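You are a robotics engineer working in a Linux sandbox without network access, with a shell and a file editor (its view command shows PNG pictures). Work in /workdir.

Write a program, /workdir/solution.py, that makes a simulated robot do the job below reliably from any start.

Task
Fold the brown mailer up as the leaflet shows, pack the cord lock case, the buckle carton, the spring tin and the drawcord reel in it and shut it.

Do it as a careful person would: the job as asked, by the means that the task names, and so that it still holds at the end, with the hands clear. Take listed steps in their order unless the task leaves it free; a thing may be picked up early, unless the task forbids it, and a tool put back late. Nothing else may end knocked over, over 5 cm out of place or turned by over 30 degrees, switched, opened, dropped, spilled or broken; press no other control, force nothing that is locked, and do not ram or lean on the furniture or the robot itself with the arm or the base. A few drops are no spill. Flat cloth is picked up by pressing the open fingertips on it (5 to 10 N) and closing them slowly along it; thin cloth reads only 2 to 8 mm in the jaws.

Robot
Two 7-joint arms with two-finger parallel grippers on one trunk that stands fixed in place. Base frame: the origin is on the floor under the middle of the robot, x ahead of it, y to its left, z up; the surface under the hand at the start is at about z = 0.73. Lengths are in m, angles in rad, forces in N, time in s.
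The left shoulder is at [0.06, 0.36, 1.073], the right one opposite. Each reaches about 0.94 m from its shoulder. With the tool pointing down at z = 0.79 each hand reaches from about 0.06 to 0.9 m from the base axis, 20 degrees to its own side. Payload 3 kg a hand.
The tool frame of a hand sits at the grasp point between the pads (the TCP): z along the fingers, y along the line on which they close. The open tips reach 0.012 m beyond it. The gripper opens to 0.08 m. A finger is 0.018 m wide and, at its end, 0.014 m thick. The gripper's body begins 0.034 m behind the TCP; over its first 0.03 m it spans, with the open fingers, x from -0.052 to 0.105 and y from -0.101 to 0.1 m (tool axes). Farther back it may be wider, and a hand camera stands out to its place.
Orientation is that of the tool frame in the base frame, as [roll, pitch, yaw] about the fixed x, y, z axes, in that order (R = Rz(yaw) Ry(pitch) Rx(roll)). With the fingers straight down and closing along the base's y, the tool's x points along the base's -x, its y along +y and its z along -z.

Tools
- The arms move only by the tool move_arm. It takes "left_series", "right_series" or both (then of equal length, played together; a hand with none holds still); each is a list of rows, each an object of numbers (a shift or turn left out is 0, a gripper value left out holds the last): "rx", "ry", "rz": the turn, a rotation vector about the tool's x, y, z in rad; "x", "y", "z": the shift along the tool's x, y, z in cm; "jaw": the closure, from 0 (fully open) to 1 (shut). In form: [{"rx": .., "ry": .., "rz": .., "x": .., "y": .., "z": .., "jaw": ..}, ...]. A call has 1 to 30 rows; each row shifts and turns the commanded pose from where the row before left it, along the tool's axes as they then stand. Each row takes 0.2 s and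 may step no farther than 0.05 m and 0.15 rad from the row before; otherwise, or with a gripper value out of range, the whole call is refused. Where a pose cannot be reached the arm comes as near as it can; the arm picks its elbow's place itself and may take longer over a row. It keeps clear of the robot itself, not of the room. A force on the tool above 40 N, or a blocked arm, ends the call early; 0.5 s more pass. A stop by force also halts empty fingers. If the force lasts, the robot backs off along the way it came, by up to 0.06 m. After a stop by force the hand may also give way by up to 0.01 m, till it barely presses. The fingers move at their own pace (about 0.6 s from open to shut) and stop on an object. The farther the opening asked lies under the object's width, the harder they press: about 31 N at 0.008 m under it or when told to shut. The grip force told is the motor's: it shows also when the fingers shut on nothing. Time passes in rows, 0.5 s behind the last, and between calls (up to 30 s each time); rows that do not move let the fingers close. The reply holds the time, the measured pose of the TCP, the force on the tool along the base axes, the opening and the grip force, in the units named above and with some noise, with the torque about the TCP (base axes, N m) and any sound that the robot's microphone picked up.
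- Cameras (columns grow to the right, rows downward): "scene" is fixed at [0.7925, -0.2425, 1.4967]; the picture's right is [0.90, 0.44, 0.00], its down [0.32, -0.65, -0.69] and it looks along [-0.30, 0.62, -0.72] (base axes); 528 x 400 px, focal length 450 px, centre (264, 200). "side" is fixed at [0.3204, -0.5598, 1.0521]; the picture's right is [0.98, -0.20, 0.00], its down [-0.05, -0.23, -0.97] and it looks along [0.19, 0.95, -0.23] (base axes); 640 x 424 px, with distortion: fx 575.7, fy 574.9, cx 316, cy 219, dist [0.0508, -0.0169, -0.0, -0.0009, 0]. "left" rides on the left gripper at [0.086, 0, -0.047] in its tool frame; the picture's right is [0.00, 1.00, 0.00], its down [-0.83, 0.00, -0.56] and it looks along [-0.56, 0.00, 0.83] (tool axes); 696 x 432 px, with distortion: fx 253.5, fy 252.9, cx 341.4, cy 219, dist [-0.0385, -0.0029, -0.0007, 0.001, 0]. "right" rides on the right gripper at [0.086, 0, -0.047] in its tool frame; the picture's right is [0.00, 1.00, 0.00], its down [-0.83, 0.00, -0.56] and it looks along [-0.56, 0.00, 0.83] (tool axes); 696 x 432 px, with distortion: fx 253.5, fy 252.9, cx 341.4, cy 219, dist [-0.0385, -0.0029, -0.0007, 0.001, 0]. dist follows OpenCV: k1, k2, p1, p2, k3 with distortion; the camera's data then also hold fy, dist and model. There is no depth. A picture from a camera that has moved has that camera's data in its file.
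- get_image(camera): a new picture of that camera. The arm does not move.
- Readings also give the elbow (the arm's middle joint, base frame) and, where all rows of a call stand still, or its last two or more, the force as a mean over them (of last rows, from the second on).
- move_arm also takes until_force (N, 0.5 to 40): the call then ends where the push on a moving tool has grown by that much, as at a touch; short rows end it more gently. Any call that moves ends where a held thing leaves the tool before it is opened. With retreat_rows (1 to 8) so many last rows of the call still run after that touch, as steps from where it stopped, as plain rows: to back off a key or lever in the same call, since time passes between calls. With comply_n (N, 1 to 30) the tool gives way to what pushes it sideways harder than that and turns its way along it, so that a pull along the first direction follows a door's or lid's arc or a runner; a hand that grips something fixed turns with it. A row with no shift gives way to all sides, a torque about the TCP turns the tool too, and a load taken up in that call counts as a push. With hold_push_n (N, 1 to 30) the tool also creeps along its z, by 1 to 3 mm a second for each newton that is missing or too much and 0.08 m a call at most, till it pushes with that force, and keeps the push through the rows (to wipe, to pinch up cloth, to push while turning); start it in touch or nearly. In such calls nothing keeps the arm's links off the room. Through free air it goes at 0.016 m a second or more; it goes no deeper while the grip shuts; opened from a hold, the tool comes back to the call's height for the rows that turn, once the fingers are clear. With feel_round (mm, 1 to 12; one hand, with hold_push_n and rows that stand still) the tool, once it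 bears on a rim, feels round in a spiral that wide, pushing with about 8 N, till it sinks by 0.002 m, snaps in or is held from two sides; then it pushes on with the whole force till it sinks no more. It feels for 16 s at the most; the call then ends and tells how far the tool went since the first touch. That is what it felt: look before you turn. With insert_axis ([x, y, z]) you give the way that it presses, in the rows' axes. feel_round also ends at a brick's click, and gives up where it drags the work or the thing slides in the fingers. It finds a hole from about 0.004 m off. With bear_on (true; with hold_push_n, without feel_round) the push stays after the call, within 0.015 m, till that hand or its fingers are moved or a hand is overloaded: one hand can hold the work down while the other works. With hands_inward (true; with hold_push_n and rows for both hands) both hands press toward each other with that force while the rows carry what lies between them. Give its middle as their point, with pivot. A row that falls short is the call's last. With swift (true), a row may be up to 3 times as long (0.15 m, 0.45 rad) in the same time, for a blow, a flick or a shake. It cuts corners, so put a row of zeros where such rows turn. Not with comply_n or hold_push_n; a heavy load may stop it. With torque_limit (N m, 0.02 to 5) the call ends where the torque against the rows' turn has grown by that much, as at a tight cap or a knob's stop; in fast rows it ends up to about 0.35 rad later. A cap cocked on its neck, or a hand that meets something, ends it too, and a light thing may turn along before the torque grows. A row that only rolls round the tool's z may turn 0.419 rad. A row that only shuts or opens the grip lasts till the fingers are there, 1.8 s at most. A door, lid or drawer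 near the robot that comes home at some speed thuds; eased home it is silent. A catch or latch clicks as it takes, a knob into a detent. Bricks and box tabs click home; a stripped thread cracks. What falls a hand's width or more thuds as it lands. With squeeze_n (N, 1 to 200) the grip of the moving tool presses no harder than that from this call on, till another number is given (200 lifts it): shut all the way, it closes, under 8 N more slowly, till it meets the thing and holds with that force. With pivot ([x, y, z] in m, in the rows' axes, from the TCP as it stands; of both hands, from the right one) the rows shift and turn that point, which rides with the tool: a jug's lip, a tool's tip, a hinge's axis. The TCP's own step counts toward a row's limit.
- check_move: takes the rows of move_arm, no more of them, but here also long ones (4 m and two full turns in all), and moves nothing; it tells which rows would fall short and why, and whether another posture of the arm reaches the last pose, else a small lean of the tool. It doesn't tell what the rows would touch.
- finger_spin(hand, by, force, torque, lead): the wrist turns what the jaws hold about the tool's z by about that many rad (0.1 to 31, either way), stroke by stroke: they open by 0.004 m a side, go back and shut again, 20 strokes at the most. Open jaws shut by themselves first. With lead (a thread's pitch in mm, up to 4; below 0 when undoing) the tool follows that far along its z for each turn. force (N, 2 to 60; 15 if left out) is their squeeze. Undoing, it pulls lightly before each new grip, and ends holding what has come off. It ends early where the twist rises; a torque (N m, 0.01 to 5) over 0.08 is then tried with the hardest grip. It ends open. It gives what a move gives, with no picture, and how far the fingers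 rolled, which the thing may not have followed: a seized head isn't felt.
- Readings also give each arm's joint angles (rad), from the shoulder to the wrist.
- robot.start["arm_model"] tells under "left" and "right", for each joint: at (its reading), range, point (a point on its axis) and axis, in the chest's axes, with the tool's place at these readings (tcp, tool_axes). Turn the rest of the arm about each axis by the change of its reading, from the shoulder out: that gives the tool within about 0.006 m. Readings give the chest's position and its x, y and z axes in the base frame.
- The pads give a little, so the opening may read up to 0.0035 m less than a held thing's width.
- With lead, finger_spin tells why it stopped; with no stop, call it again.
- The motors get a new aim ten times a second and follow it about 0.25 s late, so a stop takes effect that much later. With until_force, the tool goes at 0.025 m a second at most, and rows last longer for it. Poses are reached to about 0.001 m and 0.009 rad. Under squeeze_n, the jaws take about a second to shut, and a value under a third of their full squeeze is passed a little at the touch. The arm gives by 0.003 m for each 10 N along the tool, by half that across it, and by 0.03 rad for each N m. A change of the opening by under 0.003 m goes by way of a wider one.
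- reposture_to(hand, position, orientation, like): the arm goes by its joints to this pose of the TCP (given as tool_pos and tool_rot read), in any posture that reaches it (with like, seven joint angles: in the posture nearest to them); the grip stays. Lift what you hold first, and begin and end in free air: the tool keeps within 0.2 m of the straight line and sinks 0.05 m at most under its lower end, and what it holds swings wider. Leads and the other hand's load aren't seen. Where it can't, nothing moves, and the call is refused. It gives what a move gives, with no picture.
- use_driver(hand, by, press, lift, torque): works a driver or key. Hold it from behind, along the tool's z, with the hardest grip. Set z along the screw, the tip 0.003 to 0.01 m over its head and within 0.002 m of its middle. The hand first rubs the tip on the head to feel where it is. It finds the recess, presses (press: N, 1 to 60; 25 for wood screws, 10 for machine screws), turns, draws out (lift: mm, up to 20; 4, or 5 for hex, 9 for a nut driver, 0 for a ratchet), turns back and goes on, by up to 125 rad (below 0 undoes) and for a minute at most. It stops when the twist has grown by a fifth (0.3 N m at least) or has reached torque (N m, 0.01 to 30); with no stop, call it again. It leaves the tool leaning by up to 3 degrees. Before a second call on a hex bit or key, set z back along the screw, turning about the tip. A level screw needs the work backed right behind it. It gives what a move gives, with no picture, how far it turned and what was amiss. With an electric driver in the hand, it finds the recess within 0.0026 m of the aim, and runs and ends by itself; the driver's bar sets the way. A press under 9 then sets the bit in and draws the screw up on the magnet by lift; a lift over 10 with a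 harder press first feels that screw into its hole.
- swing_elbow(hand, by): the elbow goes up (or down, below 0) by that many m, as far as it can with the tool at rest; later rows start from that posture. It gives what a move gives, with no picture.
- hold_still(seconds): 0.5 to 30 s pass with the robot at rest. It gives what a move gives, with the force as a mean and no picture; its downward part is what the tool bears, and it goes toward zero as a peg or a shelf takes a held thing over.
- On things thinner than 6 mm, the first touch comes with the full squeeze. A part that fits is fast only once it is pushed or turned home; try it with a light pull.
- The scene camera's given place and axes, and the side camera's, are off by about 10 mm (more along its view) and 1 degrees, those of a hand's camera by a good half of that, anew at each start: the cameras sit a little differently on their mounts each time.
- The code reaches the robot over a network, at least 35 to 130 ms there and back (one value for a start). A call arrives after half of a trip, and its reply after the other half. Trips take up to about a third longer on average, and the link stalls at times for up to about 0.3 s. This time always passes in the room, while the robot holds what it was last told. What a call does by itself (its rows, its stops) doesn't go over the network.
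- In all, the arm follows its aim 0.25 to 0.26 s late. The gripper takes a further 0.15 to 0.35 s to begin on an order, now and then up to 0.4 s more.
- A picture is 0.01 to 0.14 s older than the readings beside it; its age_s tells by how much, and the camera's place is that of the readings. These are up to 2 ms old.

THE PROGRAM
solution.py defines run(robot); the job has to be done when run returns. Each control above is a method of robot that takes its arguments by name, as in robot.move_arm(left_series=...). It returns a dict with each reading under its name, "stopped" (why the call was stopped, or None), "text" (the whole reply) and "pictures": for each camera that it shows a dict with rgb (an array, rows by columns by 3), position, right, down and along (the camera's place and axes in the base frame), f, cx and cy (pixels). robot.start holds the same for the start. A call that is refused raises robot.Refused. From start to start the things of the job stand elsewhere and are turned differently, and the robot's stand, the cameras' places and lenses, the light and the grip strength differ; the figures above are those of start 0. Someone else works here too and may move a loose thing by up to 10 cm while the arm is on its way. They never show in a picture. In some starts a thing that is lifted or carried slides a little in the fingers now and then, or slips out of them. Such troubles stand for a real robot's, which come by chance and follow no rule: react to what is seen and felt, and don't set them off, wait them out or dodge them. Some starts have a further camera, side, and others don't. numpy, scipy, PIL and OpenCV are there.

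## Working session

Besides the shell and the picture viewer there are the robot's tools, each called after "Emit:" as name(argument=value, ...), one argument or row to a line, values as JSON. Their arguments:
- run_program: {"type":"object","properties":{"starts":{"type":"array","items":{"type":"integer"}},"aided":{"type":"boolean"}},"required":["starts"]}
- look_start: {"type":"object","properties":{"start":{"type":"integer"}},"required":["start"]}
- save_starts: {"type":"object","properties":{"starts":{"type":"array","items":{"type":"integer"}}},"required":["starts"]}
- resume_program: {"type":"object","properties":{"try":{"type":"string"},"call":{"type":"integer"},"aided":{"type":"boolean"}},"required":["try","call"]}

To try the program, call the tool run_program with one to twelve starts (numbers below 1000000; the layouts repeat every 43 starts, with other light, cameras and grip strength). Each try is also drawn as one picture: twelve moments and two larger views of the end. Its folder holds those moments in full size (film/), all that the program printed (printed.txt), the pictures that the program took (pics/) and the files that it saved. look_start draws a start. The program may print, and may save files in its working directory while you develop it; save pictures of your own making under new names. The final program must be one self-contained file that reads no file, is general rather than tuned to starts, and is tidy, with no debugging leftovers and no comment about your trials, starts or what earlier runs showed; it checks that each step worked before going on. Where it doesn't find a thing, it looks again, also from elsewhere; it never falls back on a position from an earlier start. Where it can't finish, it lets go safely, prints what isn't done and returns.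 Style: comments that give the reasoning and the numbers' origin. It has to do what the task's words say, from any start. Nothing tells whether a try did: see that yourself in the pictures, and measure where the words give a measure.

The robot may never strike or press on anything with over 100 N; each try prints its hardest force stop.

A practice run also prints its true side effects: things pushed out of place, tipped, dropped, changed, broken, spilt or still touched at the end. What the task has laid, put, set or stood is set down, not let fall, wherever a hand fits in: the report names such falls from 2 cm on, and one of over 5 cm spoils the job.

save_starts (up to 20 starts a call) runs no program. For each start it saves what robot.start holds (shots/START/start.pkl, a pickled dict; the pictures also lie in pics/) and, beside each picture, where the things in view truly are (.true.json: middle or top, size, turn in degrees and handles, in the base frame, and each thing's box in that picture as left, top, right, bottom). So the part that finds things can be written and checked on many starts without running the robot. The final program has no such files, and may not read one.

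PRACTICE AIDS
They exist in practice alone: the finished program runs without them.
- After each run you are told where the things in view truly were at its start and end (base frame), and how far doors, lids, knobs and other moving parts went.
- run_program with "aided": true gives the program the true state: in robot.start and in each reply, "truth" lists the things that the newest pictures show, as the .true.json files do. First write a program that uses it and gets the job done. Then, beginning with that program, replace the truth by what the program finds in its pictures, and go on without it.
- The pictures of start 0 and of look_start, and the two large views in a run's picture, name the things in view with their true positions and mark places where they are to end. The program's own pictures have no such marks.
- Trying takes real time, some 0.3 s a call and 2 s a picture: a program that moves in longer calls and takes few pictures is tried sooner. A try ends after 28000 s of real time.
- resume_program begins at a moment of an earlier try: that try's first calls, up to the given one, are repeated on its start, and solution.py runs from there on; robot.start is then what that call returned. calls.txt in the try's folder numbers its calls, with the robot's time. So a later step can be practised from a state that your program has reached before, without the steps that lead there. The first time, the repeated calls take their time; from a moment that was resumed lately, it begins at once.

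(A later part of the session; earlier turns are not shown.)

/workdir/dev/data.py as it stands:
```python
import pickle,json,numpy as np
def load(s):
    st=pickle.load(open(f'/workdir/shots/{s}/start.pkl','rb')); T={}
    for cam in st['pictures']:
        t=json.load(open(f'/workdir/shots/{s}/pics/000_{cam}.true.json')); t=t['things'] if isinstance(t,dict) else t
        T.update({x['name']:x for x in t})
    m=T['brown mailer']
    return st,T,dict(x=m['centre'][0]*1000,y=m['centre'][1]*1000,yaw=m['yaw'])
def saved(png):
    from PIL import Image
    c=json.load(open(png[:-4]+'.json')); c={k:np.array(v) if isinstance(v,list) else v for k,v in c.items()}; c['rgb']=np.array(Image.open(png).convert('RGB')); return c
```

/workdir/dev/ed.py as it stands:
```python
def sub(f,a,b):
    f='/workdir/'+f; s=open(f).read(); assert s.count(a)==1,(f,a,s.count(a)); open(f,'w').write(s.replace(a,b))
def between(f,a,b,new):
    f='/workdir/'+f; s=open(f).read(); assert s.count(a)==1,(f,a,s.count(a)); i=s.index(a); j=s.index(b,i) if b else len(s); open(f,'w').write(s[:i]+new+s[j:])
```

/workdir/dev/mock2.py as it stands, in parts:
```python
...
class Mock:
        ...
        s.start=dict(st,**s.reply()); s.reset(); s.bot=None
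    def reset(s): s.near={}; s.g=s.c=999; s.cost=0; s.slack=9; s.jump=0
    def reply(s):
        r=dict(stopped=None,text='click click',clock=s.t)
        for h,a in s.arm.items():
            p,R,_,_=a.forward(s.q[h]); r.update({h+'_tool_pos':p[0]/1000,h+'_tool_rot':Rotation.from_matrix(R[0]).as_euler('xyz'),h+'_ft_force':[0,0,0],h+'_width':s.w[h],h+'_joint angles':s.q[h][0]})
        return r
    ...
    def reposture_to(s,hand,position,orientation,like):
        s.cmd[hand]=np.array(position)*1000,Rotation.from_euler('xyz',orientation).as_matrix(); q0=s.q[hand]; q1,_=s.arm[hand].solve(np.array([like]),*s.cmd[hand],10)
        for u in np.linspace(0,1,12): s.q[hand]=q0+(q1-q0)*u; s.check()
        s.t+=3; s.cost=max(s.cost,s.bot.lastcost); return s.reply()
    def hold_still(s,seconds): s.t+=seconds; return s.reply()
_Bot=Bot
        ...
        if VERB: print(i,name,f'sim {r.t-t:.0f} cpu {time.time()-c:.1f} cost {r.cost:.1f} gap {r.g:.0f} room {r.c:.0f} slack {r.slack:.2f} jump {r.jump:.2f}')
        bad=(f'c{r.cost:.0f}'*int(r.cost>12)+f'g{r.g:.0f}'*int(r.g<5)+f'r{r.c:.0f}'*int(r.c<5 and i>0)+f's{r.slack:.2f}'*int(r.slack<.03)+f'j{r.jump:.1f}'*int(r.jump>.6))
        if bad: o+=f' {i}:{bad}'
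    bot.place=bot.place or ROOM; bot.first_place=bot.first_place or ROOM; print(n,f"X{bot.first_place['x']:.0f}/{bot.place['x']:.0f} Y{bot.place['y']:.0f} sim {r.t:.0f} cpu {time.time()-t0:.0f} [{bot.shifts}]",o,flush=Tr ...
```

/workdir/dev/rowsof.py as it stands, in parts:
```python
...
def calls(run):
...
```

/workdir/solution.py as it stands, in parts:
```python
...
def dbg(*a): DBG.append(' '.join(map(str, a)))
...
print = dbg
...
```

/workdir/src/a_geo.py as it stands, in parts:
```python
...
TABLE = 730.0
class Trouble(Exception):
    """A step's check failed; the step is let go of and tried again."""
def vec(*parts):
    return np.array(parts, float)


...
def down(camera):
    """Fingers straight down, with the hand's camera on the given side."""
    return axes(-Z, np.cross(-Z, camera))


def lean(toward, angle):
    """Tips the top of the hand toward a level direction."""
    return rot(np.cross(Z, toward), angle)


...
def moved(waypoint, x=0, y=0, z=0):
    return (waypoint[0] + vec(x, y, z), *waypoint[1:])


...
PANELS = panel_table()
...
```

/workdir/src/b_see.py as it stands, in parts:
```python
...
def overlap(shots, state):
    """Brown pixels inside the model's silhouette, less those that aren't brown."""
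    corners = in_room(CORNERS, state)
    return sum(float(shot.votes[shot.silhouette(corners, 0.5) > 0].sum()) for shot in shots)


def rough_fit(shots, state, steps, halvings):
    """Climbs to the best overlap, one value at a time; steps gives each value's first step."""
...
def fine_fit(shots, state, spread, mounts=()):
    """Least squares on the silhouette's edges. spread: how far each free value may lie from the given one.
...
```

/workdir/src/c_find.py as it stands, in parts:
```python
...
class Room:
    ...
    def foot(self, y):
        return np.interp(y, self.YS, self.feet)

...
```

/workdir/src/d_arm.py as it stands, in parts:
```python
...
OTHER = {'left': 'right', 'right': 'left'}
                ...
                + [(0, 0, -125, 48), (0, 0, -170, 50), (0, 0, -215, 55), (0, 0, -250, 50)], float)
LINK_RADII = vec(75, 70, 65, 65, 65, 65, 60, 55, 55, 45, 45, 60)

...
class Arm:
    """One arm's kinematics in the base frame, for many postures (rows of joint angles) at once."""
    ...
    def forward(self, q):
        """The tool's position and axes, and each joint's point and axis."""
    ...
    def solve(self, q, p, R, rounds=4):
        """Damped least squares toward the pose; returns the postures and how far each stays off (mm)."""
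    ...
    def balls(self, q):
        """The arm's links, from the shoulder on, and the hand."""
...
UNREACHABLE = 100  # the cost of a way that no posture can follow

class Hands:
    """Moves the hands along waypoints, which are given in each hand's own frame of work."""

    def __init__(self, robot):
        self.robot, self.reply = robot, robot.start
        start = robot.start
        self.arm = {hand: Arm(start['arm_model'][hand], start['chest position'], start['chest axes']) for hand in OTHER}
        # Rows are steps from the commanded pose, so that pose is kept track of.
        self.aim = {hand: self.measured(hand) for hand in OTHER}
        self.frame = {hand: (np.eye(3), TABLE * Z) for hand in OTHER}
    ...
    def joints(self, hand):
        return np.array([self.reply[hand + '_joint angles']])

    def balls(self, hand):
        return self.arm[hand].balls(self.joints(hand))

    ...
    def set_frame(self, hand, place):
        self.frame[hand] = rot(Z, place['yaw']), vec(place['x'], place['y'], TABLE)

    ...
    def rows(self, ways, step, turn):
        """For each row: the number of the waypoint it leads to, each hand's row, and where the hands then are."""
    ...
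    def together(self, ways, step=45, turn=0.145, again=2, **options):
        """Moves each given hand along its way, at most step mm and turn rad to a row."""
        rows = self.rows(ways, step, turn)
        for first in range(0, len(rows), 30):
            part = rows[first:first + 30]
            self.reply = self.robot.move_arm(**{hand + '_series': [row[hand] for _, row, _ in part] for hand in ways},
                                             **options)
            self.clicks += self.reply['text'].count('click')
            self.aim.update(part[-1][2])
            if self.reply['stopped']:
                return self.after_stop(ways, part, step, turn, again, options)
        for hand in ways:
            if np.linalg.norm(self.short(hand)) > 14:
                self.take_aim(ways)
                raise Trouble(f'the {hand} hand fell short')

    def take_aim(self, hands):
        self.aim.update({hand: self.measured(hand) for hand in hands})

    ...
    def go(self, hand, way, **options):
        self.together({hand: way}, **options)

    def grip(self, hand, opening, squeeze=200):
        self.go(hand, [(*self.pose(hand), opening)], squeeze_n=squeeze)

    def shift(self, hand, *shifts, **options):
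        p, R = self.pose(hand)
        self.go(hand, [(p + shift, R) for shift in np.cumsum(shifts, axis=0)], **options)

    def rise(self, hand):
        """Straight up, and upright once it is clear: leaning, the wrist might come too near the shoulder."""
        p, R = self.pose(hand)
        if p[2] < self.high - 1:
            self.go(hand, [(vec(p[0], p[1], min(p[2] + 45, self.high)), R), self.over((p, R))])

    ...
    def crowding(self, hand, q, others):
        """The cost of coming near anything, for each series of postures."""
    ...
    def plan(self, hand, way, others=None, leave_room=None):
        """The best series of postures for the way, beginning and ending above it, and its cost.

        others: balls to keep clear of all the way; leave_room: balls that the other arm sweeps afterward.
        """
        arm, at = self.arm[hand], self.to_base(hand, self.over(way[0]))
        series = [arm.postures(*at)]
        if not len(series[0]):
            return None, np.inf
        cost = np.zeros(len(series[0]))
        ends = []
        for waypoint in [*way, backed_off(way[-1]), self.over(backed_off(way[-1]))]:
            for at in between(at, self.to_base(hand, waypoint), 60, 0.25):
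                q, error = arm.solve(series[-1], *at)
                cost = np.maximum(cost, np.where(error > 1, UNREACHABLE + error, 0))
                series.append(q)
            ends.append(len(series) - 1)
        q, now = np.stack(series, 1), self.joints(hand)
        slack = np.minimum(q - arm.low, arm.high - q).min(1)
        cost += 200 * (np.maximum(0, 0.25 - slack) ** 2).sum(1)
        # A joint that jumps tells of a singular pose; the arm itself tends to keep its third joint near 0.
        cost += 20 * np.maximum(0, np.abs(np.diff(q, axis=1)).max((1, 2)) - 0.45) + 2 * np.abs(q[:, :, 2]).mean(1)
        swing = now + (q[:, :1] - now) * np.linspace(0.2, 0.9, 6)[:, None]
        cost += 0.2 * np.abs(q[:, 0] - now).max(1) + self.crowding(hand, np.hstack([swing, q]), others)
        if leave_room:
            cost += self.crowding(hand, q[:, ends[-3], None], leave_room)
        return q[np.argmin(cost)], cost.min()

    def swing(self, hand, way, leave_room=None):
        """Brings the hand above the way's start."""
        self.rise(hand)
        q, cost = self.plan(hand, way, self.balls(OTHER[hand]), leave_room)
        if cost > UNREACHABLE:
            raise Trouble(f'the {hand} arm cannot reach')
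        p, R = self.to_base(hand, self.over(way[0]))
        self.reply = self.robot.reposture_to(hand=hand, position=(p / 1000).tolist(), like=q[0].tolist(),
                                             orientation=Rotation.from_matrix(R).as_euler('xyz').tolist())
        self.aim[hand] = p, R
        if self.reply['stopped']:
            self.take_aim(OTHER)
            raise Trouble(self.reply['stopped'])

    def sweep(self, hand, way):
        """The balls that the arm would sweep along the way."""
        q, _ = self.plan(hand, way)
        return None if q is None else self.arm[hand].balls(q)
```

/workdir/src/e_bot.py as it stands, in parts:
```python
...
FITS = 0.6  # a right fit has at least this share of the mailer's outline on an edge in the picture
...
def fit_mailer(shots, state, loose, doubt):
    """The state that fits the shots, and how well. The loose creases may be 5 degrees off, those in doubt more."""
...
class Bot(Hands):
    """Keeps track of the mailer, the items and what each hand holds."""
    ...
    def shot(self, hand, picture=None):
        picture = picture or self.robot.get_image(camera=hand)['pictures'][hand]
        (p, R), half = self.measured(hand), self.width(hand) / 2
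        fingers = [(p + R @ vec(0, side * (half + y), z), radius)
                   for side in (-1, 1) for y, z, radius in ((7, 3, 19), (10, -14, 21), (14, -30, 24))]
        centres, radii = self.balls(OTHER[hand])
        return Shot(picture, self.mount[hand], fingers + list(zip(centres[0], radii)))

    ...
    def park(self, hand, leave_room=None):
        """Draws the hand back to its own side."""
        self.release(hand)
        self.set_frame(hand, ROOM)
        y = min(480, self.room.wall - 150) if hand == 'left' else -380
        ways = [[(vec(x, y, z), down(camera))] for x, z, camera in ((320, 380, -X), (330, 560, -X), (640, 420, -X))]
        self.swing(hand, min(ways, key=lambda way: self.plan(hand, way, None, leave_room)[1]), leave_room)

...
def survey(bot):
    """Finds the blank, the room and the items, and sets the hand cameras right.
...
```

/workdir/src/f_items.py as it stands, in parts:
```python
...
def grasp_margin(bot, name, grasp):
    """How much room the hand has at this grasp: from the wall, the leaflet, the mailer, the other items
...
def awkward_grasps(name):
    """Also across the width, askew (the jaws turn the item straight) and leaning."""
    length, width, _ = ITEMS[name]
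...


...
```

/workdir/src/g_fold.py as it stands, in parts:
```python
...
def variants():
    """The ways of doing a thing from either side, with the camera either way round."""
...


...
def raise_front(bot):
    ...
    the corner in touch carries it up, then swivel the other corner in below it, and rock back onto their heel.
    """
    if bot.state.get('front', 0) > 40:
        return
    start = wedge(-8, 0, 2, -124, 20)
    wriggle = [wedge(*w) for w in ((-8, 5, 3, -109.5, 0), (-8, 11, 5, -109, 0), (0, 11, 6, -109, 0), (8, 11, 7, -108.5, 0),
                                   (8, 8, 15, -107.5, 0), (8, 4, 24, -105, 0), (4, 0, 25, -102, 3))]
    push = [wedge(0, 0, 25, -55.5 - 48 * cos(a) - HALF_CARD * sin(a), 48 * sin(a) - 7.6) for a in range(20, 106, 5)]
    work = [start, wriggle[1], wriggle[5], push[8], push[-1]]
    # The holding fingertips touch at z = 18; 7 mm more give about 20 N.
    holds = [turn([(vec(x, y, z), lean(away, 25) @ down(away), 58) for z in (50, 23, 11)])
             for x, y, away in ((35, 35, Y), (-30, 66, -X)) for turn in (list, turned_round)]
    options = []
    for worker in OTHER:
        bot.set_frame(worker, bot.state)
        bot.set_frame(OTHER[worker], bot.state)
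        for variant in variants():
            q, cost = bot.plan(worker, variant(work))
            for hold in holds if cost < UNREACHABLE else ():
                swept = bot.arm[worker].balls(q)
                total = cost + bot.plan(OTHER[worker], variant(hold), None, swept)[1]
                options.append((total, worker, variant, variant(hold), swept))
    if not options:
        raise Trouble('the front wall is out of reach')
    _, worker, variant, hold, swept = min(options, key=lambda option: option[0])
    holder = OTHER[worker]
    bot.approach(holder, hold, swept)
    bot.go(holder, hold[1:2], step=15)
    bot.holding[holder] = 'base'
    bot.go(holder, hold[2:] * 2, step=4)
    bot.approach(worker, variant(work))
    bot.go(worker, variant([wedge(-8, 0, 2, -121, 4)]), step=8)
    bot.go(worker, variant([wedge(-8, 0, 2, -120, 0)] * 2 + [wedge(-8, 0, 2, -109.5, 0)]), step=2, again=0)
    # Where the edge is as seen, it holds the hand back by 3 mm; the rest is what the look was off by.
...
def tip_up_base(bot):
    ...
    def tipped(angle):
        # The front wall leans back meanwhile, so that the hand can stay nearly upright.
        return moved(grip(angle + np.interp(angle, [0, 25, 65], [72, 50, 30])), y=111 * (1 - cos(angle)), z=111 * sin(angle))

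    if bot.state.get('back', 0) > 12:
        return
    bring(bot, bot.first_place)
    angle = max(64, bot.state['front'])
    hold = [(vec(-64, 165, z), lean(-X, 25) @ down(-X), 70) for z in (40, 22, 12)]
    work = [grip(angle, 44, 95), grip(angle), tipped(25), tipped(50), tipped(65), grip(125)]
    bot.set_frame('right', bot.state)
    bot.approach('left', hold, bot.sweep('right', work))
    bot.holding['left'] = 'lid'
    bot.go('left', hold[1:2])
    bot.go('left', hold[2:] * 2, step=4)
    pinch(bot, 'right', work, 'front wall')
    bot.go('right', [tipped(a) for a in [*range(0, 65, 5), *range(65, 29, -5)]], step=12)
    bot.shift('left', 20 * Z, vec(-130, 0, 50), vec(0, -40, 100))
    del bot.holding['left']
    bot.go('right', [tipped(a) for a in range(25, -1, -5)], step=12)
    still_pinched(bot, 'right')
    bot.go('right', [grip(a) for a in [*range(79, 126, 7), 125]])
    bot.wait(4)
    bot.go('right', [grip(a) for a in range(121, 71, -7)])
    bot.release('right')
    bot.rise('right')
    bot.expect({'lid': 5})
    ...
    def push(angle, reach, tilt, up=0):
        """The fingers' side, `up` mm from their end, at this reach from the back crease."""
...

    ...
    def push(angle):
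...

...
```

```bash
cd /workdir; ls -t dev | head -30; cat dev/relook.py 2>/dev/null | head -60; sed -n 1,60p src/b_see.py; ls runs/053_start4/pics | head -5
```

```text
t1.py
x_drag.py
ov.sh
p.sh
build.sh
tail.py
ikfit.py
exp_ik.py
mock3.py
mock2.py
t7.py
ed.py
mk43.py
st.py
v7.py
v4.py
v6.py
v5.py
v1.py
v3.py
v2.py
data.py
p3.py
p2.py
t6.py
t4.py
t5.py
lib4.py
t3.py
paths.py


# ---------------------------------------------------------------- seeing

CORNERS, EDGE_POINTS = panel_points(), panel_points(spacing=5)
PANEL_ENDS = np.cumsum([len(corners) for corners in CORNERS.values()])[:-1]


def sample(image, uv):
    uv = np.asarray(uv, np.float32)
    return cv2.remap(image, uv[..., 0], uv[..., 1], cv2.INTER_LINEAR, borderValue=0)


def blur(image, sigma):
    return cv2.GaussianBlur(image, (0, 0), sigma)


class Shot:
    """A hand camera's picture, freed of distortion, with its colours told against the table's."""

    def __init__(self, picture, mount, hiding=()):
        # mount: the camera's offset from its given place (3 shifts, 3 turns); calibration updates it.
        self.mount = mount
        self.place = np.array(picture['position']) * 1000
        self.axes = np.column_stack([picture[k] for k in ('right', 'down', 'along')])
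        self.f = vec(picture['f'], picture.get('fy', picture['f']))
        self.centre = vec(picture['cx'], picture['cy'])
        K = np.array([[self.f[0], 0, self.centre[0]], [0, self.f[1], self.centre[1]], [0, 0, 1]])
        rgb = cv2.undistort(np.float32(picture['rgb']), K, np.array(picture.get('dist', np.zeros(5)), float))
        self.known = np.float32(rgb.sum(2) > 0)
        for centre, radius in hiding:
            self.hide(centre, radius)
        # Log colour ratios are the same in sun and shade. Most of a picture is grey table or wall,
        # so its 35th percentile of yellowness is the colour cast.
        red, green, blue = np.moveaxis(np.log(blur(rgb, 0.7) + 4), 2, 0)
        self.light = (red + green + blue) / 3
        yellow, rosy = (red + green) / 2 - blue, red - green
        cast = np.percentile(yellow[self.known > 0], 35)
        self.yellow = yellow - cast
        self.rosy = rosy - np.median(rosy[np.abs(self.yellow) < 0.05])
        # The card is 0.30 yellower than the table and 0.16 rosier; red and orange things are far rosier.
        self.brown = np.float32(np.clip((self.yellow - 0.05) / 0.2, 0, 1) * (self.rosy < 0.42))
        self.votes = cv2.resize((2 * self.brown - 1) * self.known, None, fx=0.5, fy=0.5, interpolation=cv2.INTER_AREA)

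    def local(self, points):
        turn = Rotation.from_rotvec(np.radians(self.mount[3:])).as_matrix()
        return ((points - self.place) @ self.axes - self.mount[:3]) @ turn

    def pixels(self, points):
        q = self.local(points)
        return self.centre + self.f * q[..., :2] / np.maximum(q[..., 2:], 10)

    def hide(self, centre, radius):
        """Marks what a ball of the robot covers as unknown."""
        q = self.local(centre)
        if q[2] > radius / 2:
            across = unit(np.cross(q, X))
            angles = np.arange(0, 360, 30)[:, None]
            rim = q + radius * (cos(angles) * across + sin(angles) * np.cross(unit(q), across))
            uv = self.centre + self.f * rim[:, :2] / np.maximum(rim[:, 2:], 5)
000_left.json
000_left.png
000_right.json
000_right.png
000_scene.json
```

```bash
cd /workdir/dev; cat > relook.py <<'E'
"""replays logged looks with the current fit: relook.py runs..."""
import glob,pickle,sys,os,re
os.environ['OMP_NUM_THREADS']=os.environ['OPENBLAS_NUM_THREADS']='1'
from data import saved
exec(''.join(open(f).read() for f in sorted(glob.glob('/workdir/src/[a-e]_*.py'))))
cv2.setNumThreads(1)
def looks(run):
    L=pickle.load(open(f'{run}/log.pkl','rb')); s=L['model']; b=Bot.__new__(Bot); b.arm={h:Arm(s['arm_model'][h],s['chest position'],s['chest axes']) for h in OTHER}; b.mount=L['mount']
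    off=int(open(f'{run}/calls.txt').read().strip().split('\n')[-1].split()[0])-int([l for l in open(f'{run}/dbg.txt') if '=== end' in l][-1].split(']')[0][1:])
    for k in L['looks']:
        T=[t for t in L['taken'] if k['n']-k['count']<t['n']<=k['n']]
        def shots(T=T):
            out=[]
            for t in T:
                b.reply=t['reply']; out.append(b.shot(t['hand'],saved(f"{run}/pics/{t['n']+off:03d}_{t['hand']}.png")))
            return out
        m=[v for i,v in L['marks'].items() if v['n']<=k['n']][-1]
        yield k,shots,T[-1]['true'],[n for n in k['prior'] if n in PANELS and n not in m.get('settled',())]
if __name__=='__main__':
  for run in sys.argv[1:]:
    for k,shots,t,loose in looks(run):
        if not k['doubt'] or not t: continue
        st,share=fit_mailer(shots(),k['prior'],loose,k['doubt'])
        bad=lambda s:[f"{n}{s.get(n,0):.0f}/{t.get(n,0):.0f}" for n in k['doubt'] if abs(s.get(n,0)-t.get(n,0))>(12 if 'ear' not in n else 25) and 'wall top' not in n]+[f'{np.hypot(s["x"]-t["x"],s["y"]-t["y"]):.0f}mm']*int(np.hypot(s["x"]-t["x"],s["y"]-t["y"])>3.5)
        if bad(st) or bad(k['got']) or share<0.7: print(os.path.basename(run),k['n'],f'{share:.2f}','new',bad(st),'old',bad(k['got']),flush=True)
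E
python3 - <<'E'
from ed import *
between('src/e_bot.py',"    fit = fine_fit(shots, rough_fit(shots, state, {k: v / 2","    if fit[1] < FITS:\n        # Someone","""    fit = fine_fit(shots, state, spread)
    if doubt or fit[1] < 0.8:
        # A wall that leans toward the camera looks much like one that leans away, so the state that is
        # expected stands unless another fits clearly better.
        other = fine_fit(shots, rough_fit(shots, state, {k: v / 2 for k, v in spread.items()}, 3)[0], spread)
        if other[1] > fit[1] + 0.03 or overlap(shots, other[0]) > overlap(shots, fit[0]) + 60:
            fit = other
""")
E
sed -n 1,40p /workdir/src/e_bot.py | tail -26; (python3 relook.py ../runs/053_start{1,3,4,8} > /tmp/a.txt &  python3 relook.py ../runs/053_start{14,18,22} ../runs/052_start3 > /tmp/b.txt; wait); cat /tmp/a.txt /tmp/b.txt
```

```text
def fit_mailer(shots, state, loose, doubt):
    """The state that fits the shots, and how well. The loose creases may be 5 degrees off, those in doubt more."""
    spread = {**dict.fromkeys(loose, 5), 'x': 12, 'y': 12, 'yaw': 4, **doubt}
    fit = fine_fit(shots, state, spread)
    if doubt or fit[1] < 0.8:
        # A wall that leans toward the camera looks much like one that leans away, so the state that is
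        # expected stands unless another fits clearly better.
        other = fine_fit(shots, rough_fit(shots, state, {k: v / 2 for k, v in spread.items()}, 3)[0], spread)
        if other[1] > fit[1] + 0.03 or overlap(shots, other[0]) > overlap(shots, fit[0]) + 60:
            fit = other
    if fit[1] < FITS:
        # Someone may have moved it by 100 mm.
        shifts = range(-120, 121, 30)
        starts = [{**state, 'x': state['x'] + x, 'y': state['y'] + y, 'yaw': state['yaw'] + yaw}
                  for x in shifts for y in shifts for yaw in range(-45, 46, 15)]
        for start in sorted(starts, key=lambda start: -overlap(shots, start))[:3]:
            start = rough_fit(shots, start, {'x': 16, 'y': 16, 'yaw': 8}, 3)[0]
            fit = max(fit, fine_fit(shots, rough_fit(shots, start, spread, 3)[0], spread), key=lambda fit: fit[1])
    return fit


class Bot(Hands):
    """Keeps track of the mailer, the items and what each hand holds."""
Traceback (most recent call last):
  File "/workdir/dev/relook.py", line 23, in <module>
    st,share=fit_mailer(shots(),k['prior'],loose,k['doubt'])
                        ~~~~~^^
  File "/workdir/dev/relook.py", line 15, in shots
    b.reply=t['reply']; out.append(b.shot(t['hand'],saved(f"{run}/pics/{t['n']+off:03d}_{t['hand']}.png")))
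                                                    ~~~~~^^^^^^^^^^^^^^^^^^^^^^^^^^^^^^^^^^^^^^^^^^^^^^^^
  File "/workdir/dev/data.py", line 11, in saved
    c=json.load(open(png[:-4]+'.json')); c={k:np.array(v) if isinstance(v,list) else v for k,v in c.items()}; c['rgb']=np.array(Image.open(png).convert('RGB')); return c
                ~~~~^^^^^^^^^^^^^^^^^^
FileNotFoundError: [Errno 2] No such file or directory: '../runs/053_start1/pics/042_right.json'
Traceback (most recent call last):
  File "/workdir/dev/relook.py", line 23, in <module>
    st,share=fit_mailer(shots(),k['prior'],loose,k['doubt'])
                        ~~~~~^^
  File "/workdir/dev/relook.py", line 15, in shots
    b.reply=t['reply']; out.append(b.shot(t['hand'],saved(f"{run}/pics/{t['n']+off:03d}_{t['hand']}.png")))
                                                    ~~~~~^^^^^^^^^^^^^^^^^^^^^^^^^^^^^^^^^^^^^^^^^^^^^^^^
  File "/workdir/dev/data.py", line 11, in saved
    c=json.load(open(png[:-4]+'.json')); c={k:np.array(v) if isinstance(v,list) else v for k,v in c.items()}; c['rgb']=np.array(Image.open(png).convert('RGB')); return c
                ~~~~^^^^^^^^^^^^^^^^^^
FileNotFoundError: [Errno 2] No such file or directory: '../runs/053_start14/pics/042_left.json'
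```

```bash
cd /workdir/dev; ls ../runs/053_start1/pics | grep png | tr '\n' ' '; echo; grep get_image ../runs/053_start1/calls.txt | awk '{printf "%s ",$1}'
```

```text
000_left.png 000_right.png 000_scene.png 000_side.png 001_left.png 002_right.png 005_right.png 007_right.png 010_right.png 012_left.png 015_left.png 017_left.png 021_left.png 034_left.png 040_right.png 053_right.png 061_right.png 071_right.png 075_left.png 081_right.png 095_right.png 098_right.png 105_left.png 118_right.png 124_right.png 133_left.png 142_left.png 144_left.png 152_left.png 154_left.png 164_left.png 167_left.png 177_right.png 186_right.png 188_right.png 196_right.png 198_right.png 208_right.png 210_right.png 226_left.png 239_left.png 240_right.png 242_left.png 250_right.png 266_left.png 267_right.png 269_left.png 277_right.png 293_left.png 294_right.png 296_left.png 304_right.png 
1 2 4 6 8 10 12 14 17 27 32 42 48 56 59 64 76 78 84 94 99 107 115 117 124 126 135 137 146 154 156 163 165 174 176 190 202 203 205 213 227 228 230 238 252 253 255 263 
```

```bash
cd /workdir/dev; python3 - <<'E'
s=open('relook.py').read()
s=s.replace("""    off=int(""","""    P=sorted(f for f in glob.glob(f'{run}/pics/*.png') if '/000_' not in f and f.endswith(('left.png','right.png')))[-len(L['taken']):]
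    for t,f in zip(L['taken'],P): t['file']=f
    #off=int(""").replace("""saved(f"{run}/pics/{t['n']+off:03d}_{t['hand']}.png")""","saved(t['file'])")
open('relook.py','w').write(s)
E
time (python3 relook.py ../runs/053_start{1,3,4,8} > /tmp/a.txt &  python3 relook.py ../runs/053_start{14,18,22} ../runs/052_start3 > /tmp/b.txt; wait); cat /tmp/a.txt /tmp/b.txt
```

```text
053_start1 42 0.98 new [] old ['front69/54']
053_start1 163 0.97 new [] old ['right front ear100/68']
053_start3 42 0.90 new [] old ['front71/57']
053_start3 175 0.98 new ['right back ear99/73'] old ['right back ear99/73']
053_start3 235 0.99 new ['left outer wall26/10'] old ['left outer wall26/10']
053_start4 131 0.98 new ['4mm'] old ['front106/71', '4mm']
053_start4 153 0.72 new ['lid23/84'] old ['lid34/84']
053_start14 42 1.00 new [] old ['front99/55']
053_start14 78 1.00 new [] old ['front109/70']
053_start18 76 0.58 new [] old []
053_start18 80 0.56 new [] old []
053_start18 84 0.56 new [] old []
053_start22 64 0.98 new ['4mm'] old ['4mm']
053_start22 103 1.00 new ['left back ear106/74'] old ['left back ear106/74']
053_start22 340 1.00 new [] old ['lid83/96']
052_start3 322 1.00 new [] old ['tuck25/46']
052_start3 328 1.00 new ['right inner wall88/100'] old ['right inner wall88/100']
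052_start3 384 0.76 new ['front101/89', 'left outer wall127/90', 'right outer wall67/90', 'left inner wall72/84', '12mm'] old ['front169/89', 'right inner wall84/99', 'right wing118/94']
052_start3 388 0.87 new ['front179/89', 'right inner wall79/99', 'right wing118/94'] old ['front109/89', 'right inner wall78/99', 'left inner wall105/84', 'right wing113/94']
052_start3 408 0.70 new ['front134/89', 'lid71/57', 'left back ear18/89', 'left outer wall10/90', 'right outer wall69/90', 'right inner wall72/99', 'left inner wall105/84', '15mm'] old ['right inner wall84/99', 'left inner wall106/84', 'right wing113/94']
052_start3 412 1.00 new ['right inner wall84/99', 'left inner wall106/84', 'right wing113/94'] old ['left front ear124/90', 'right outer wall140/90', 'right inner wall84/99', 'left inner wall106/84', 'right wing113/94']
052_start3 432 0.90 new ['front162/89', 'left front ear124/90', 'left outer wall77/90', 'right outer wall139/90', 'right inner wall84/99', 'left inner wall102/85', 'right wing113/94'] old ['front153/89', 'left back ear15/89', 'left front ear124/90', 'left outer wall65/90', 'right outer wall141/90', 'right inner wall84/99', 'right wing114/94']
052_start3 436 0.99 new ['front145/89', 'left back ear15/89', 'left front ear124/90', 'right outer wall138/90', 'right inner wall84/99', 'left inner wall68/85', 'right wing122/94'] old ['front145/89', 'left back ear15/89', 'left front ear124/90', 'right outer wall138/90', 'right inner wall84/99', 'left inner wall68/85', 'right wing122/94']
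052_start3 456 1.00 new ['front168/89', 'right front ear116/90', 'right outer wall139/90', 'right inner wall65/99', 'right wing129/93'] old ['front153/89', 'left front ear124/90', 'right outer wall138/90', 'right inner wall69/99', 'left inner wall70/85', 'right wing122/93']
real	1m3.359s
user	1m26.552s
sys	0m1.717s
```

```bash
cd /workdir/dev; python3 - <<'E'
from ed import *
sub('src/d_arm.py',"LINK_RADII = vec(75, 70, 65, 65, 65, 65, 60, 55, 55, 45, 45, 60)","LINK_RADII = vec(75, 70, 70, 85, 80, 65, 60, 55, 55, 45, 45, 60)")
sub('src/d_arm.py',"""            part = rows[first:first + 30]
""","""            part = rows[first:first + 30]
            if 'left' in ways and self.room:
                self.keep_elbow_off_wall([at['left'] for _, _, at in part])
""")
sub('src/d_arm.py',"""    def take_aim(self, hands):""","""    def keep_elbow_off_wall(self, poses):
        \"\"\"The elbow drifts as the hand moves. Where it would meet the wall, it is first swung up and away.\"\"\"
        for _ in range(6):
            series = [self.joints('left')]
            for pose in poses:
                series.append(self.arm['left'].solve(series[-1], *pose)[0])
            centres, radii = self.arm['left'].balls(np.vstack(series))
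            clearance = self.room.clearance((centres[:, 2:7], radii[2:7]))
            if clearance.min() > min(3, clearance[0] - 1):
                return
            self.reply = self.robot.swing_elbow(hand='left', by=0.012)
        raise Trouble('the left elbow would meet the wall')

    def take_aim(self, hands):""")
sub('src/g_fold.py',"    work = [start, wriggle[1], wriggle[5], push[8], push[-1]]\n","    work = [start, *wriggle[1::2], push[8], push[-1], moved(push[2], y=-30, z=10)]\n")
between('src/g_fold.py',"    # The holding fingertips touch at z = 18;","    holder = OTHER[worker]","""    # The holding fingertips touch at z = 18; 7 mm more give about 20 N. The hand keeps behind the rising wall.
    holds = [turn([(vec(x, y, z), lean(away, 25) @ down(away), 70) for z in (50, 23, 11)])
             for x, y, away in ((35, 35, Y), (-40, 35, Y), (-30, 70, -X), (-75, 70, -X), (90, 70, X))
             for turn in (list, turned_round)]
    options = []
    for worker, holder in OTHER.items():
        bot.set_frame(worker, bot.state)
        bot.set_frame(holder, bot.state)
        for variant in variants():
            q, cost = bot.plan(worker, variant(work))
            if cost < UNREACHABLE:
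                swept = bot.arm[worker].balls(q)
                options += [(cost + bot.plan(holder, variant(hold), None, swept)[1], worker, variant, variant(hold), swept)
                            for hold in holds]
    if not options:
        raise Trouble('the front wall is out of reach')
    _, worker, variant, hold, swept = min(options, key=lambda option: option[0])
    bot.info = worker, round(_), hold[0][0][:2]
""")
m=open('mock2.py').read()
m=m.replace("    def hold_still(s,seconds)","""    def swing_elbow(s,hand,by):
        a=s.arm[hand]; s.swung+=1; h=lambda q:a.forward(q)[2][0,3,2]; h0=h(s.q[hand])
        for _ in range(60):
            c=[a.solve(s.q[hand]+d*vec(.02,0,-.02,0,0,0,0),*s.cmd[hand],10)[0] for d in(1,-1)]; q=max(c,key=h)
            if h(q)<=h(s.q[hand]) or h(q)>h0+by*1000: break
            s.q[hand]=q
        return s.reply()
    def hold_still(s,seconds)""").replace("s.slack=9; s.jump=0","s.slack=9; s.jump=0; s.swung=0").replace("+f'j{r.jump:.1f}'*int(r.jump>.6))","+f'j{r.jump:.1f}'*int(r.jump>.6)+f'E{r.swung}'*int(r.swung>0))").replace("[{bot.shifts}]\",o","[{bot.shifts}]\",getattr(bot,'info',''),o").replace("r.g<5)","r.g<12)").replace("r.cost>12)","r.cost>10)")
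open('mock2.py','w').write(m)
E
cat > all.sh <<'E'
#!/bin/bash
cd /workdir/dev; python3 mock2.py $(seq 0 2 42) > /tmp/a.txt 2>&1 & python3 mock2.py $(seq 1 2 42) > /tmp/b.txt 2>&1; wait; cat /tmp/a.txt /tmp/b.txt | sort -n
E
chmod +x all.sh; ls ../shots | wc -l; time LAST=2 ./all.sh
```

```text
43
0 X420/490 Y124 sim 61 cpu 17 [] ('right', 4, array([35., 35.])) 
1 X420/490 Y84 sim 76 cpu 17 [c] ('left', 8, array([90., 70.]))  2:c17g-30
2 X425/505 Y36 sim 75 cpu 17 [s] ('right', 2, array([-75.,  70.]))  0:c16 2:g-2
3 X420/490 Y188 sim 75 cpu 12 [c] ('left', 1, array([-75.,  70.])) 
4 X420/490 Y34 sim 75 cpu 19 [b] ('left', 6, array([40., 35.])) 
5 X379/490 Y134 sim 90 cpu 24 [sd] ('left', 6, array([90., 70.]))  2:g-2
6 X407/490 Y136 sim 76 cpu 14 [b] ('left', 1, array([75., 70.])) 
7 X397/490 Y124 sim 89 cpu 16 [cb] ('right', 2, array([-75.,  70.]))  2:g-8
8 X420/490 Y78 sim 61 cpu 13 [] ('right', 5, array([-75.,  70.])) 
9 X420/490 Y82 sim 61 cpu 15 [] ('right', 2, array([40., 35.])) 
10 X389/490 Y32 sim 61 cpu 12 [] ('right', 8, array([-40.,  35.])) 
11 X420/490 Y26 sim 76 cpu 10 [d] ('left', 1, array([-75.,  70.])) 
12 X395/490 Y142 sim 61 cpu 9 [] ('right', 2, array([-75.,  70.])) 
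13 X420/490 Y24 sim 61 cpu 10 [] ('right', 3, array([40., 35.])) 
14 X417/490 Y30 sim 75 cpu 10 [b] ('right', 1, array([-75.,  70.]))  0:c12
15 X449/529 Y78 sim 91 cpu 16 [bd] ('right', 1, array([75., 70.])) 
16 X403/490 Y30 sim 61 cpu 10 [] ('left', 1, array([75., 70.])) 
17 X420/490 Y28 sim 76 cpu 15 [b] ('right', 2, array([-75.,  70.])) 
18 X401/490 Y24 sim 76 cpu 13 [s] ('right', 10, array([-90.,  70.]))  1:c11r1 2:g4
19 X420/490 Y132 sim 75 cpu 14 [c] ('left', 2, array([40., 35.])) 
20 X403/490 Y128 sim 76 cpu 13 [s] ('right', 2, array([-75.,  70.]))  1:c24s0.01j0.7 2:g11
21 X420/490 Y82 sim 61 cpu 10 [] ('left', 6, array([40., 35.])) 
22 X420/490 Y40 sim 61 cpu 14 [] ('right', 1, array([-75.,  70.])) 
23 X463/543 Y82 sim 61 cpu 11 [] ('right', 1, array([-75.,  70.])) 
24 X377/490 Y34 sim 75 cpu 12 [c] ('right', 1, array([-75.,  70.]))  0:c15s0.00
25 X420/490 Y132 sim 61 cpu 9 [] ('left', 2, array([40., 35.])) 
26 X420/490 Y30 sim 61 cpu 12 [] ('left', 8, array([90., 70.]))  2:g-0
27 X353/488 Y84 sim 18 cpu 5 [b]   !!1 the left arm cannot reach
28 X420/490 Y36 sim 61 cpu 10 [] ('right', 1, array([-75.,  70.])) 
29 X420/490 Y26 sim 76 cpu 13 [d] ('left', 6, array([75., 70.]))  0:c12
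30 X349/484 Y82 sim 61 cpu 12 [] ('left', 4, array([75., 70.]))  2:g-10
31 X420/490 Y86 sim 77 cpu 10 [s] ('right', 1, array([-75.,  70.])) 
32 X420/490 Y32 sim 61 cpu 9 [] ('right', 5, array([-35.,  35.]))  0:c11
33 X420/490 Y128 sim 75 cpu 12 [s] ('right', 1, array([-75.,  70.])) 
34 X449/529 Y84 sim 76 cpu 15 [b] ('right', 1, array([-75.,  70.])) 
35 X420/490 Y40 sim 90 cpu 19 [cb] ('left', 3, array([-35.,  35.]))  0:c16
36 X420/493 Y20 sim 61 cpu 11 [] ('left', 1, array([-35.,  35.]))  0:c10
37 X420/491 Y132 sim 61 cpu 14 [] ('right', 1, array([-75.,  70.])) 
38 X420/490 Y82 sim 75 cpu 12 [d] ('left', 1, array([75., 70.])) 
39 X403/490 Y124 sim 76 cpu 14 [b] ('right', 4, array([-40.,  35.])) 
40 X420/490 Y28 sim 61 cpu 10 [] ('left', 1, array([75., 70.]))  0:c11
41 X389/490 Y84 sim 61 cpu 8 [] ('left', 1, array([75., 70.])) 
42 X413/490 Y32 sim 90 cpu 12 [sd] ('left', 8, array([40., 35.]))  0:c16
real	4m39.178s
user	9m2.790s
sys	0m6.442s
```

```bash
cd /workdir/dev; (LAST=2 python3 mock2.py -v 1 7 30 > /tmp/a.txt & LAST=2 python3 mock2.py -v 27 20 24 2 > /tmp/b.txt; wait); cat /tmp/a.txt /tmp/b.txt | cut -c1-420; cat ../src/[a-z]_*.py > /tmp/all.py
```

```text
0 finding the things sim 18 cpu 4.0 cost 3.7 gap 49 room 79 slack 0.23 jump 0.00
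1 making room sim 15 cpu 1.9 cost 2.6 gap 319 room 15 slack 0.47 jump 0.12
      ('raise_front', 1287, 'arm') (-30, (14, 8), array([ 0.5, -0.1,  0.2,  2.6,  0.2,  0.7, -1.9]), array([ 0.1,  0.8,  0.6,  2.1,  0.1,  0.2, -1.4]))
2 raising the front wall sim 43 cpu 5.9 cost 16.5 gap -30 room 15 slack 0.22 jump 0.32
1 X420/490 Y84 sim 76 cpu 12 [c] ('left', 8, array([90., 70.]))  2:c17g-30
0 finding the things sim 18 cpu 4.3 cost 5.6 gap 69 room 99 slack 0.18 jump 0.00
1 making room sim 29 cpu 2.9 cost 7.7 gap 398 room 15 slack 0.06 jump 0.21
      ('park', 908, 'arm') (-8, (7, 15), array([-0.4,  0.8,  0.6,  2.1, -0.1,  0.6,  1.2]), array([ 0. ,  0.7,  1.1,  1.9, -0.8,  1.2, -0.7]))
2 raising the front wall sim 43 cpu 5.6 cost 5.2 gap -8 room 95 slack 0.10 jump 0.14
7 X397/490 Y124 sim 89 cpu 13 [cb] ('right', 2, array([-75.,  70.]))  2:g-8
0 finding the things sim 18 cpu 4.5 cost 5.8 gap 95 room 42 slack 0.17 jump 0.00
1 making room sim 0 cpu 0.1 cost 0.0 gap 999 room 999 slack 9.00 jump 0.00
      ('park', 908, 'arm') (-10, (29, 10), array([ 0.2, -0.2,  0.6,  2.6,  0.2,  0.7, -1.6]), array([ 0.6,  0.9,  0.1,  1.7,  0.6,  0.7, -2.1]))
2 raising the front wall sim 43 cpu 7.9 cost 8.0 gap -10 room 40 slack 0.29 jump 0.57
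30 X349/484 Y82 sim 61 cpu 12 [] ('left', 4, array([75., 70.]))  2:g-10
0 finding the things sim 18 cpu 3.9 cost 6.2 gap 115 room 63 slack 0.13 jump 0.00
{'spring tin': {'x': 438.0, 'y': 526.0, 'yaw': 0}, 'cord lock case': {'x': 576.0, 'y': 405.0, 'yaw': 103.0}, 'buckle carton': {'x': 705.0, 'y': 430.0, 'yaw': -157.0}, 'drawcord reel': {'x': 464.0, 'y': 341.0, 'yaw': 0}} 604.0 262.0
[('<module>', 71), ('make_room', 1170), ('shift_item', 65), ('shift_item', 1148), ('pick', 1079), ('swing', 787)] {'left': array([[-0.1, -0.6,  0. ,  2.7,  0. ,  1. , -0.1]]), 'right': array([[ 0.4, -0.3, -0.1,  2.5, -0. ,  1. , -1.2]])}
27 X353/488 Y84 sim 18 cpu 6 [b]   !!1 the left arm cannot reach
0 finding the things sim 18 cpu 5.0 cost 6.4 gap 73 room 100 slack 0.16 jump 0.00
1 making room sim 15 cpu 1.8 cost 24.1 gap 225 room 100 slack 0.01 jump 0.68
2 raising the front wall sim 43 cpu 5.3 cost 2.3 gap 11 room 102 slack 0.58 jump 0.14
20 X403/490 Y128 sim 76 cpu 12 [s] ('right', 2, array([-75.,  70.]))  1:c24s0.01j0.7 2:g11
0 finding the things sim 18 cpu 4.1 cost 15.4 gap 115 room 58 slack 0.00 jump 0.00
1 making room sim 14 cpu 1.1 cost 0.4 gap 363 room 61 slack 0.40 jump 0.12
2 raising the front wall sim 43 cpu 6.0 cost 2.8 gap 27 room 80 slack 0.27 jump 0.20
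24 X377/490 Y34 sim 75 cpu 11 [c] ('right', 1, array([-75.,  70.]))  0:c15s0.00
0 finding the things sim 18 cpu 5.1 cost 15.5 gap 115 room 16 slack 0.04 jump 0.00
1 making room sim 15 cpu 1.9 cost 1.2 gap 394 room 26 slack 0.25 jump 0.15
      ('park', 908, 'arm') (-2, (9, 28), array([ 0.2,  0.9,  0.3,  1.7,  0.3,  0.7, -2.1]), array([-0.4,  0.6,  1.3,  2.2, -0.8,  1.1, -0.9]))
2 raising the front wall sim 43 cpu 6.4 cost 3.1 gap -2 room 36 slack 0.52 jump 0.12
2 X425/505 Y36 sim 75 cpu 13 [s] ('right', 2, array([-75.,  70.]))  0:c16 2:g-2
```

```bash
cd /workdir/dev; python3 - <<'E'
from ed import *
between('src/d_arm.py',"        swing = now + (q[:, :1] - now)","        if leave_room:","""        # A crowded swing to the start counts for little, since a detour can be taken.
        cost += 0.2 * np.abs(q[:, 0] - now).max(1) + np.minimum(4, self.crowding(hand, passed(now, q[:, 0]), others))
        cost += self.crowding(hand, q, others)
""")
sub('src/d_arm.py',"""class Hands:
""",'''def passed(start, goal):
    """The postures that a swing passes, for each row of starts and goals."""
    return start[:, None] + (goal - start)[:, None] * np.linspace(0.15, 0.9, 7)[:, None]


class Hands:
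''')
between('src/d_arm.py',"    def swing(self, hand, way","    def sweep(self",'''    def detour(self, hand, goal, others):
        """The postures to swing through: the goal, and before it one raised or turned aside if that gives more room."""
        arm, now, goal = self.arm[hand], self.joints(hand), goal[None]
        direct = self.crowding(hand, passed(now, goal), others)[0]
        if direct < 1.5:
            return goal
        vias = np.clip([now[0] + share * (goal - now)[0] + vec(turn, -lift, 0, -stretch, 0, 0, 0) for share in (0.1, 0.5, 0.9)
                        for turn in (-0.6, 0, 0.6) for lift in (0, 0.5) for stretch in (0, 0.5)], arm.low + 0.1, arm.high - 0.1)
        q = np.hstack([passed(now, vias), vias[:, None], passed(vias, goal)])
        lowest = arm.forward(q.reshape(-1, 7))[0][:, 2].reshape(len(q), -1).min(1) - TABLE
        cost = 1 + self.crowding(hand, q, others) + np.maximum(0, self.high - 30 - lowest)
        if min(direct, cost.min()) > UNREACHABLE:
            raise Trouble(f'the {hand} arm has no room to swing')
        return goal if direct < cost.min() else np.vstack([vias[np.argmin(cost)], goal])

    def swing(self, hand, way, leave_room=None):
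        """Brings the hand above the way's start."""
        self.rise(hand)
        others = self.balls(OTHER[hand])
        series, cost = self.plan(hand, way, others, leave_room)
        if cost > UNREACHABLE:
            raise Trouble(f'the {hand} arm cannot reach')
        postures = self.detour(hand, series[0], others)
        for q, p, R in zip(postures, *self.arm[hand].forward(postures)[:2]):
            self.reply = self.robot.reposture_to(hand=hand, position=(p / 1000).tolist(), like=q.tolist(),
                                                 orientation=Rotation.from_matrix(R).as_euler('xyz').tolist())
            self.aim[hand] = p, R
            if self.reply['stopped']:
                self.take_aim(OTHER)
                raise Trouble(self.reply['stopped'])

''')
# tip up: the retreat is part of the planned way
between('src/g_fold.py',"    hold = [(vec(-64, 165, z)","    work = [grip(angle, 44, 95)","""    hold = [(vec(*p), lean(-X, 25) @ down(-X), 70) for p in
            ((-64, 165, 40), (-64, 165, 22), (-64, 165, 12), (-64, 165, 32), (-194, 165, 82), (-194, 125, 182))]
""")
sub('src/g_fold.py',"bot.go('left', hold[2:] * 2, step=4)\n    pinch","bot.go('left', hold[2:3] * 2, step=4)\n    pinch")
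sub('src/g_fold.py',"    bot.shift('left', 20 * Z, vec(-130, 0, 50), vec(0, -40, 100))\n","    bot.go('left', hold[3:])\n")
E
(LAST=2 python3 mock2.py -v 1 7 30 > /tmp/a.txt & LAST=2 python3 mock2.py -v 27 20 2 26 > /tmp/b.txt; wait); cat /tmp/a.txt /tmp/b.txt | grep -v "^[01] [a-z]"| cut -c1-420
```

```text
2 raising the front wall sim 46 cpu 7.6 cost 10.5 gap 11 room 15 slack 0.22 jump 0.32
1 X420/490 Y84 sim 79 cpu 13 [c] ('left', 8, array([90., 70.]))  2:c10g11
      ('park', 931, 'arm') (-14, (9, 16), array([-0.4,  0.8,  0.6,  2.1, -0.1,  0.6,  1.2]), array([ 0.8,  0.3,  0.2,  2. , -0.1,  0.9, -1.2]))
2 raising the front wall sim 46 cpu 5.4 cost 4.5 gap -14 room 95 slack 0.10 jump 0.14
7 X397/490 Y124 sim 92 cpu 12 [cb] ('right', 2, array([-75.,  70.]))  2:g-14
2 raising the front wall sim 49 cpu 7.8 cost 7.4 gap 14 room 15 slack 0.29 jump 0.16
30 X349/484 Y82 sim 67 cpu 12 [] ('left', 4, array([75., 70.])) 
{'spring tin': {'x': 438.0, 'y': 526.0, 'yaw': 0}, 'cord lock case': {'x': 576.0, 'y': 405.0, 'yaw': 103.0}, 'buckle carton': {'x': 705.0, 'y': 430.0, 'yaw': -157.0}, 'drawcord reel': {'x': 464.0, 'y': 341.0, 'yaw': 0}} 604.0 262.0
[('<module>', 71), ('make_room', 1193), ('shift_item', 65), ('shift_item', 1171), ('pick', 1102), ('swing', 809)] {'left': array([[-0.1, -0.6,  0. ,  2.7,  0. ,  1. , -0.1]]), 'right': array([[ 0.4, -0.3, -0.1,  2.5, -0. ,  1. , -1.2]])}
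27 X353/488 Y84 sim 18 cpu 6 [b]   !!1 the left arm cannot reach
2 raising the front wall sim 43 cpu 5.6 cost 2.2 gap 25 room 102 slack 0.58 jump 0.14
20 X403/490 Y128 sim 76 cpu 12 [s] ('right', 2, array([-75.,  70.]))  1:c24s0.01j0.7
2 raising the front wall sim 43 cpu 7.4 cost 4.1 gap 12 room 36 slack 0.52 jump 0.12
2 X425/505 Y36 sim 75 cpu 13 [s] ('right', 2, array([-75.,  70.]))  0:c16 2:g12
      ('park', 931, 'arm') (-17, (23, 10), array([ 1.2, -0.3, -0.5,  2.6, -0.2,  0.7, -1.7]), array([ 0.2,  0.9,  0.5,  1.9,  0.1,  0.3, -1.4]))
2 raising the front wall sim 49 cpu 8.0 cost 10.5 gap -17 room 24 slack 0.23 jump 0.32
26 X420/490 Y30 sim 67 cpu 12 [] ('left', 8, array([90., 70.]))  2:c11g-17
```

```bash
cd /workdir/dev; python3 - <<'E'
from ed import *
sub('src/d_arm.py',"np.linspace(0.15, 0.9, 7)","np.linspace(0.08, 0.92, 11)")
sub('src/d_arm.py',"""        vias = np.clip([now[0] + share * (goal - now)[0] + vec(turn, -lift, 0, -stretch, 0, 0, 0) for share in (0.1, 0.5, 0.9)
                        for turn in (-0.6, 0, 0.6) for lift in (0, 0.5) for stretch in (0, 0.5)], arm.low + 0.1, arm.high - 0.1)
""","""        vias = [now[0] + share * (goal - now)[0] + vec(turn, -lift, 0, bend, 0, 0, 0) for share in (0, 0.5, 1)
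                for turn in (-0.7, 0, 0.7) for lift in (0, 0.4, 0.8) for bend in (-0.5, 0, 0.4)]
        vias = np.clip(vias, arm.low + 0.1, arm.high - 0.1)
""")
sub('src/e_bot.py',"self.plan(hand, way, None, leave_room)[1]), leave_room)","self.plan(hand, way, others, leave_room)[1]), leave_room)")
sub('src/e_bot.py',"        self.swing(hand, min(ways,","        others = self.balls(OTHER[hand])\n        self.swing(hand, min(ways,")
E
cat > t2.py <<'E'
import sys; sys.argv=['x']; exec(open('mock2.py').read())
n=27; r=Mock(n); bot=r.bot=Bot(r); bot.first={h:bot.shot(h) for h in OTHER}; bot.shifts=''; find_blank=lambda shots:r.m; fine_fit=lambda *a:(r.m,1)
survey(bot); print(bot.room.foot(np.arange(200,600,50)))
name='buckle carton'
for g in sorted(awkward_grasps(name),key=lambda g:-grasp_margin(bot,name,g))[:8]: print(round(grasp_margin(bot,name,g)),g[0][:,2],g[0][:,0],g[1])
E
(LAST=2 python3 mock2.py -v 7 26 > /tmp/a.txt & python3 t2.py > /tmp/b.txt; wait); cat /tmp/a.txt /tmp/b.txt | grep -v "^[01] [a-z]"| cut -c1-420
```

```text
2 raising the front wall sim 49 cpu 5.9 cost 4.5 gap 35 room 95 slack 0.10 jump 0.14
7 X397/490 Y124 sim 95 cpu 13 [cb] ('right', 2, array([-75.,  70.])) 
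      ('park', 933, 'arm') (0, (23, 8), array([ 1.2, -0.3, -0.5,  2.8, -0.2,  0.6, -1.8]), array([ 0.2,  0.9,  0.5,  1.9,  0.1,  0.3, -1.4]))
2 raising the front wall sim 49 cpu 6.7 cost 10.5 gap -0 room 1 slack 0.10 jump 0.32
26 X420/490 Y30 sim 67 cpu 11 [] ('left', 8, array([90., 70.]))  2:c11g-0r1
[ 688.  686.  686.  686.  694. 1048. 1048. 1048.]
19 [-0.1  0.5 -0.9] [ 0.2 -0.9 -0.5] 62
8 [ 0.   0.5 -0.9] [-0.  -0.9 -0.5] 62
8 [-0.1  0.2 -1. ] [ 0.3 -0.9 -0.3] 62
5 [-0.1  0.5 -0.9] [-0.2  0.8  0.5] 62
2 [-0.2  0.1 -1. ] [ 0.9 -0.2 -0.3] 40
1 [ 0.   0.5 -0.9] [0.  0.9 0.5] 62
-1 [ 0.1  0.5 -0.9] [-0.2 -0.9 -0.5] 62
-2 [ 0.   0.3 -1. ] [0.  1.  0.3] 62
```

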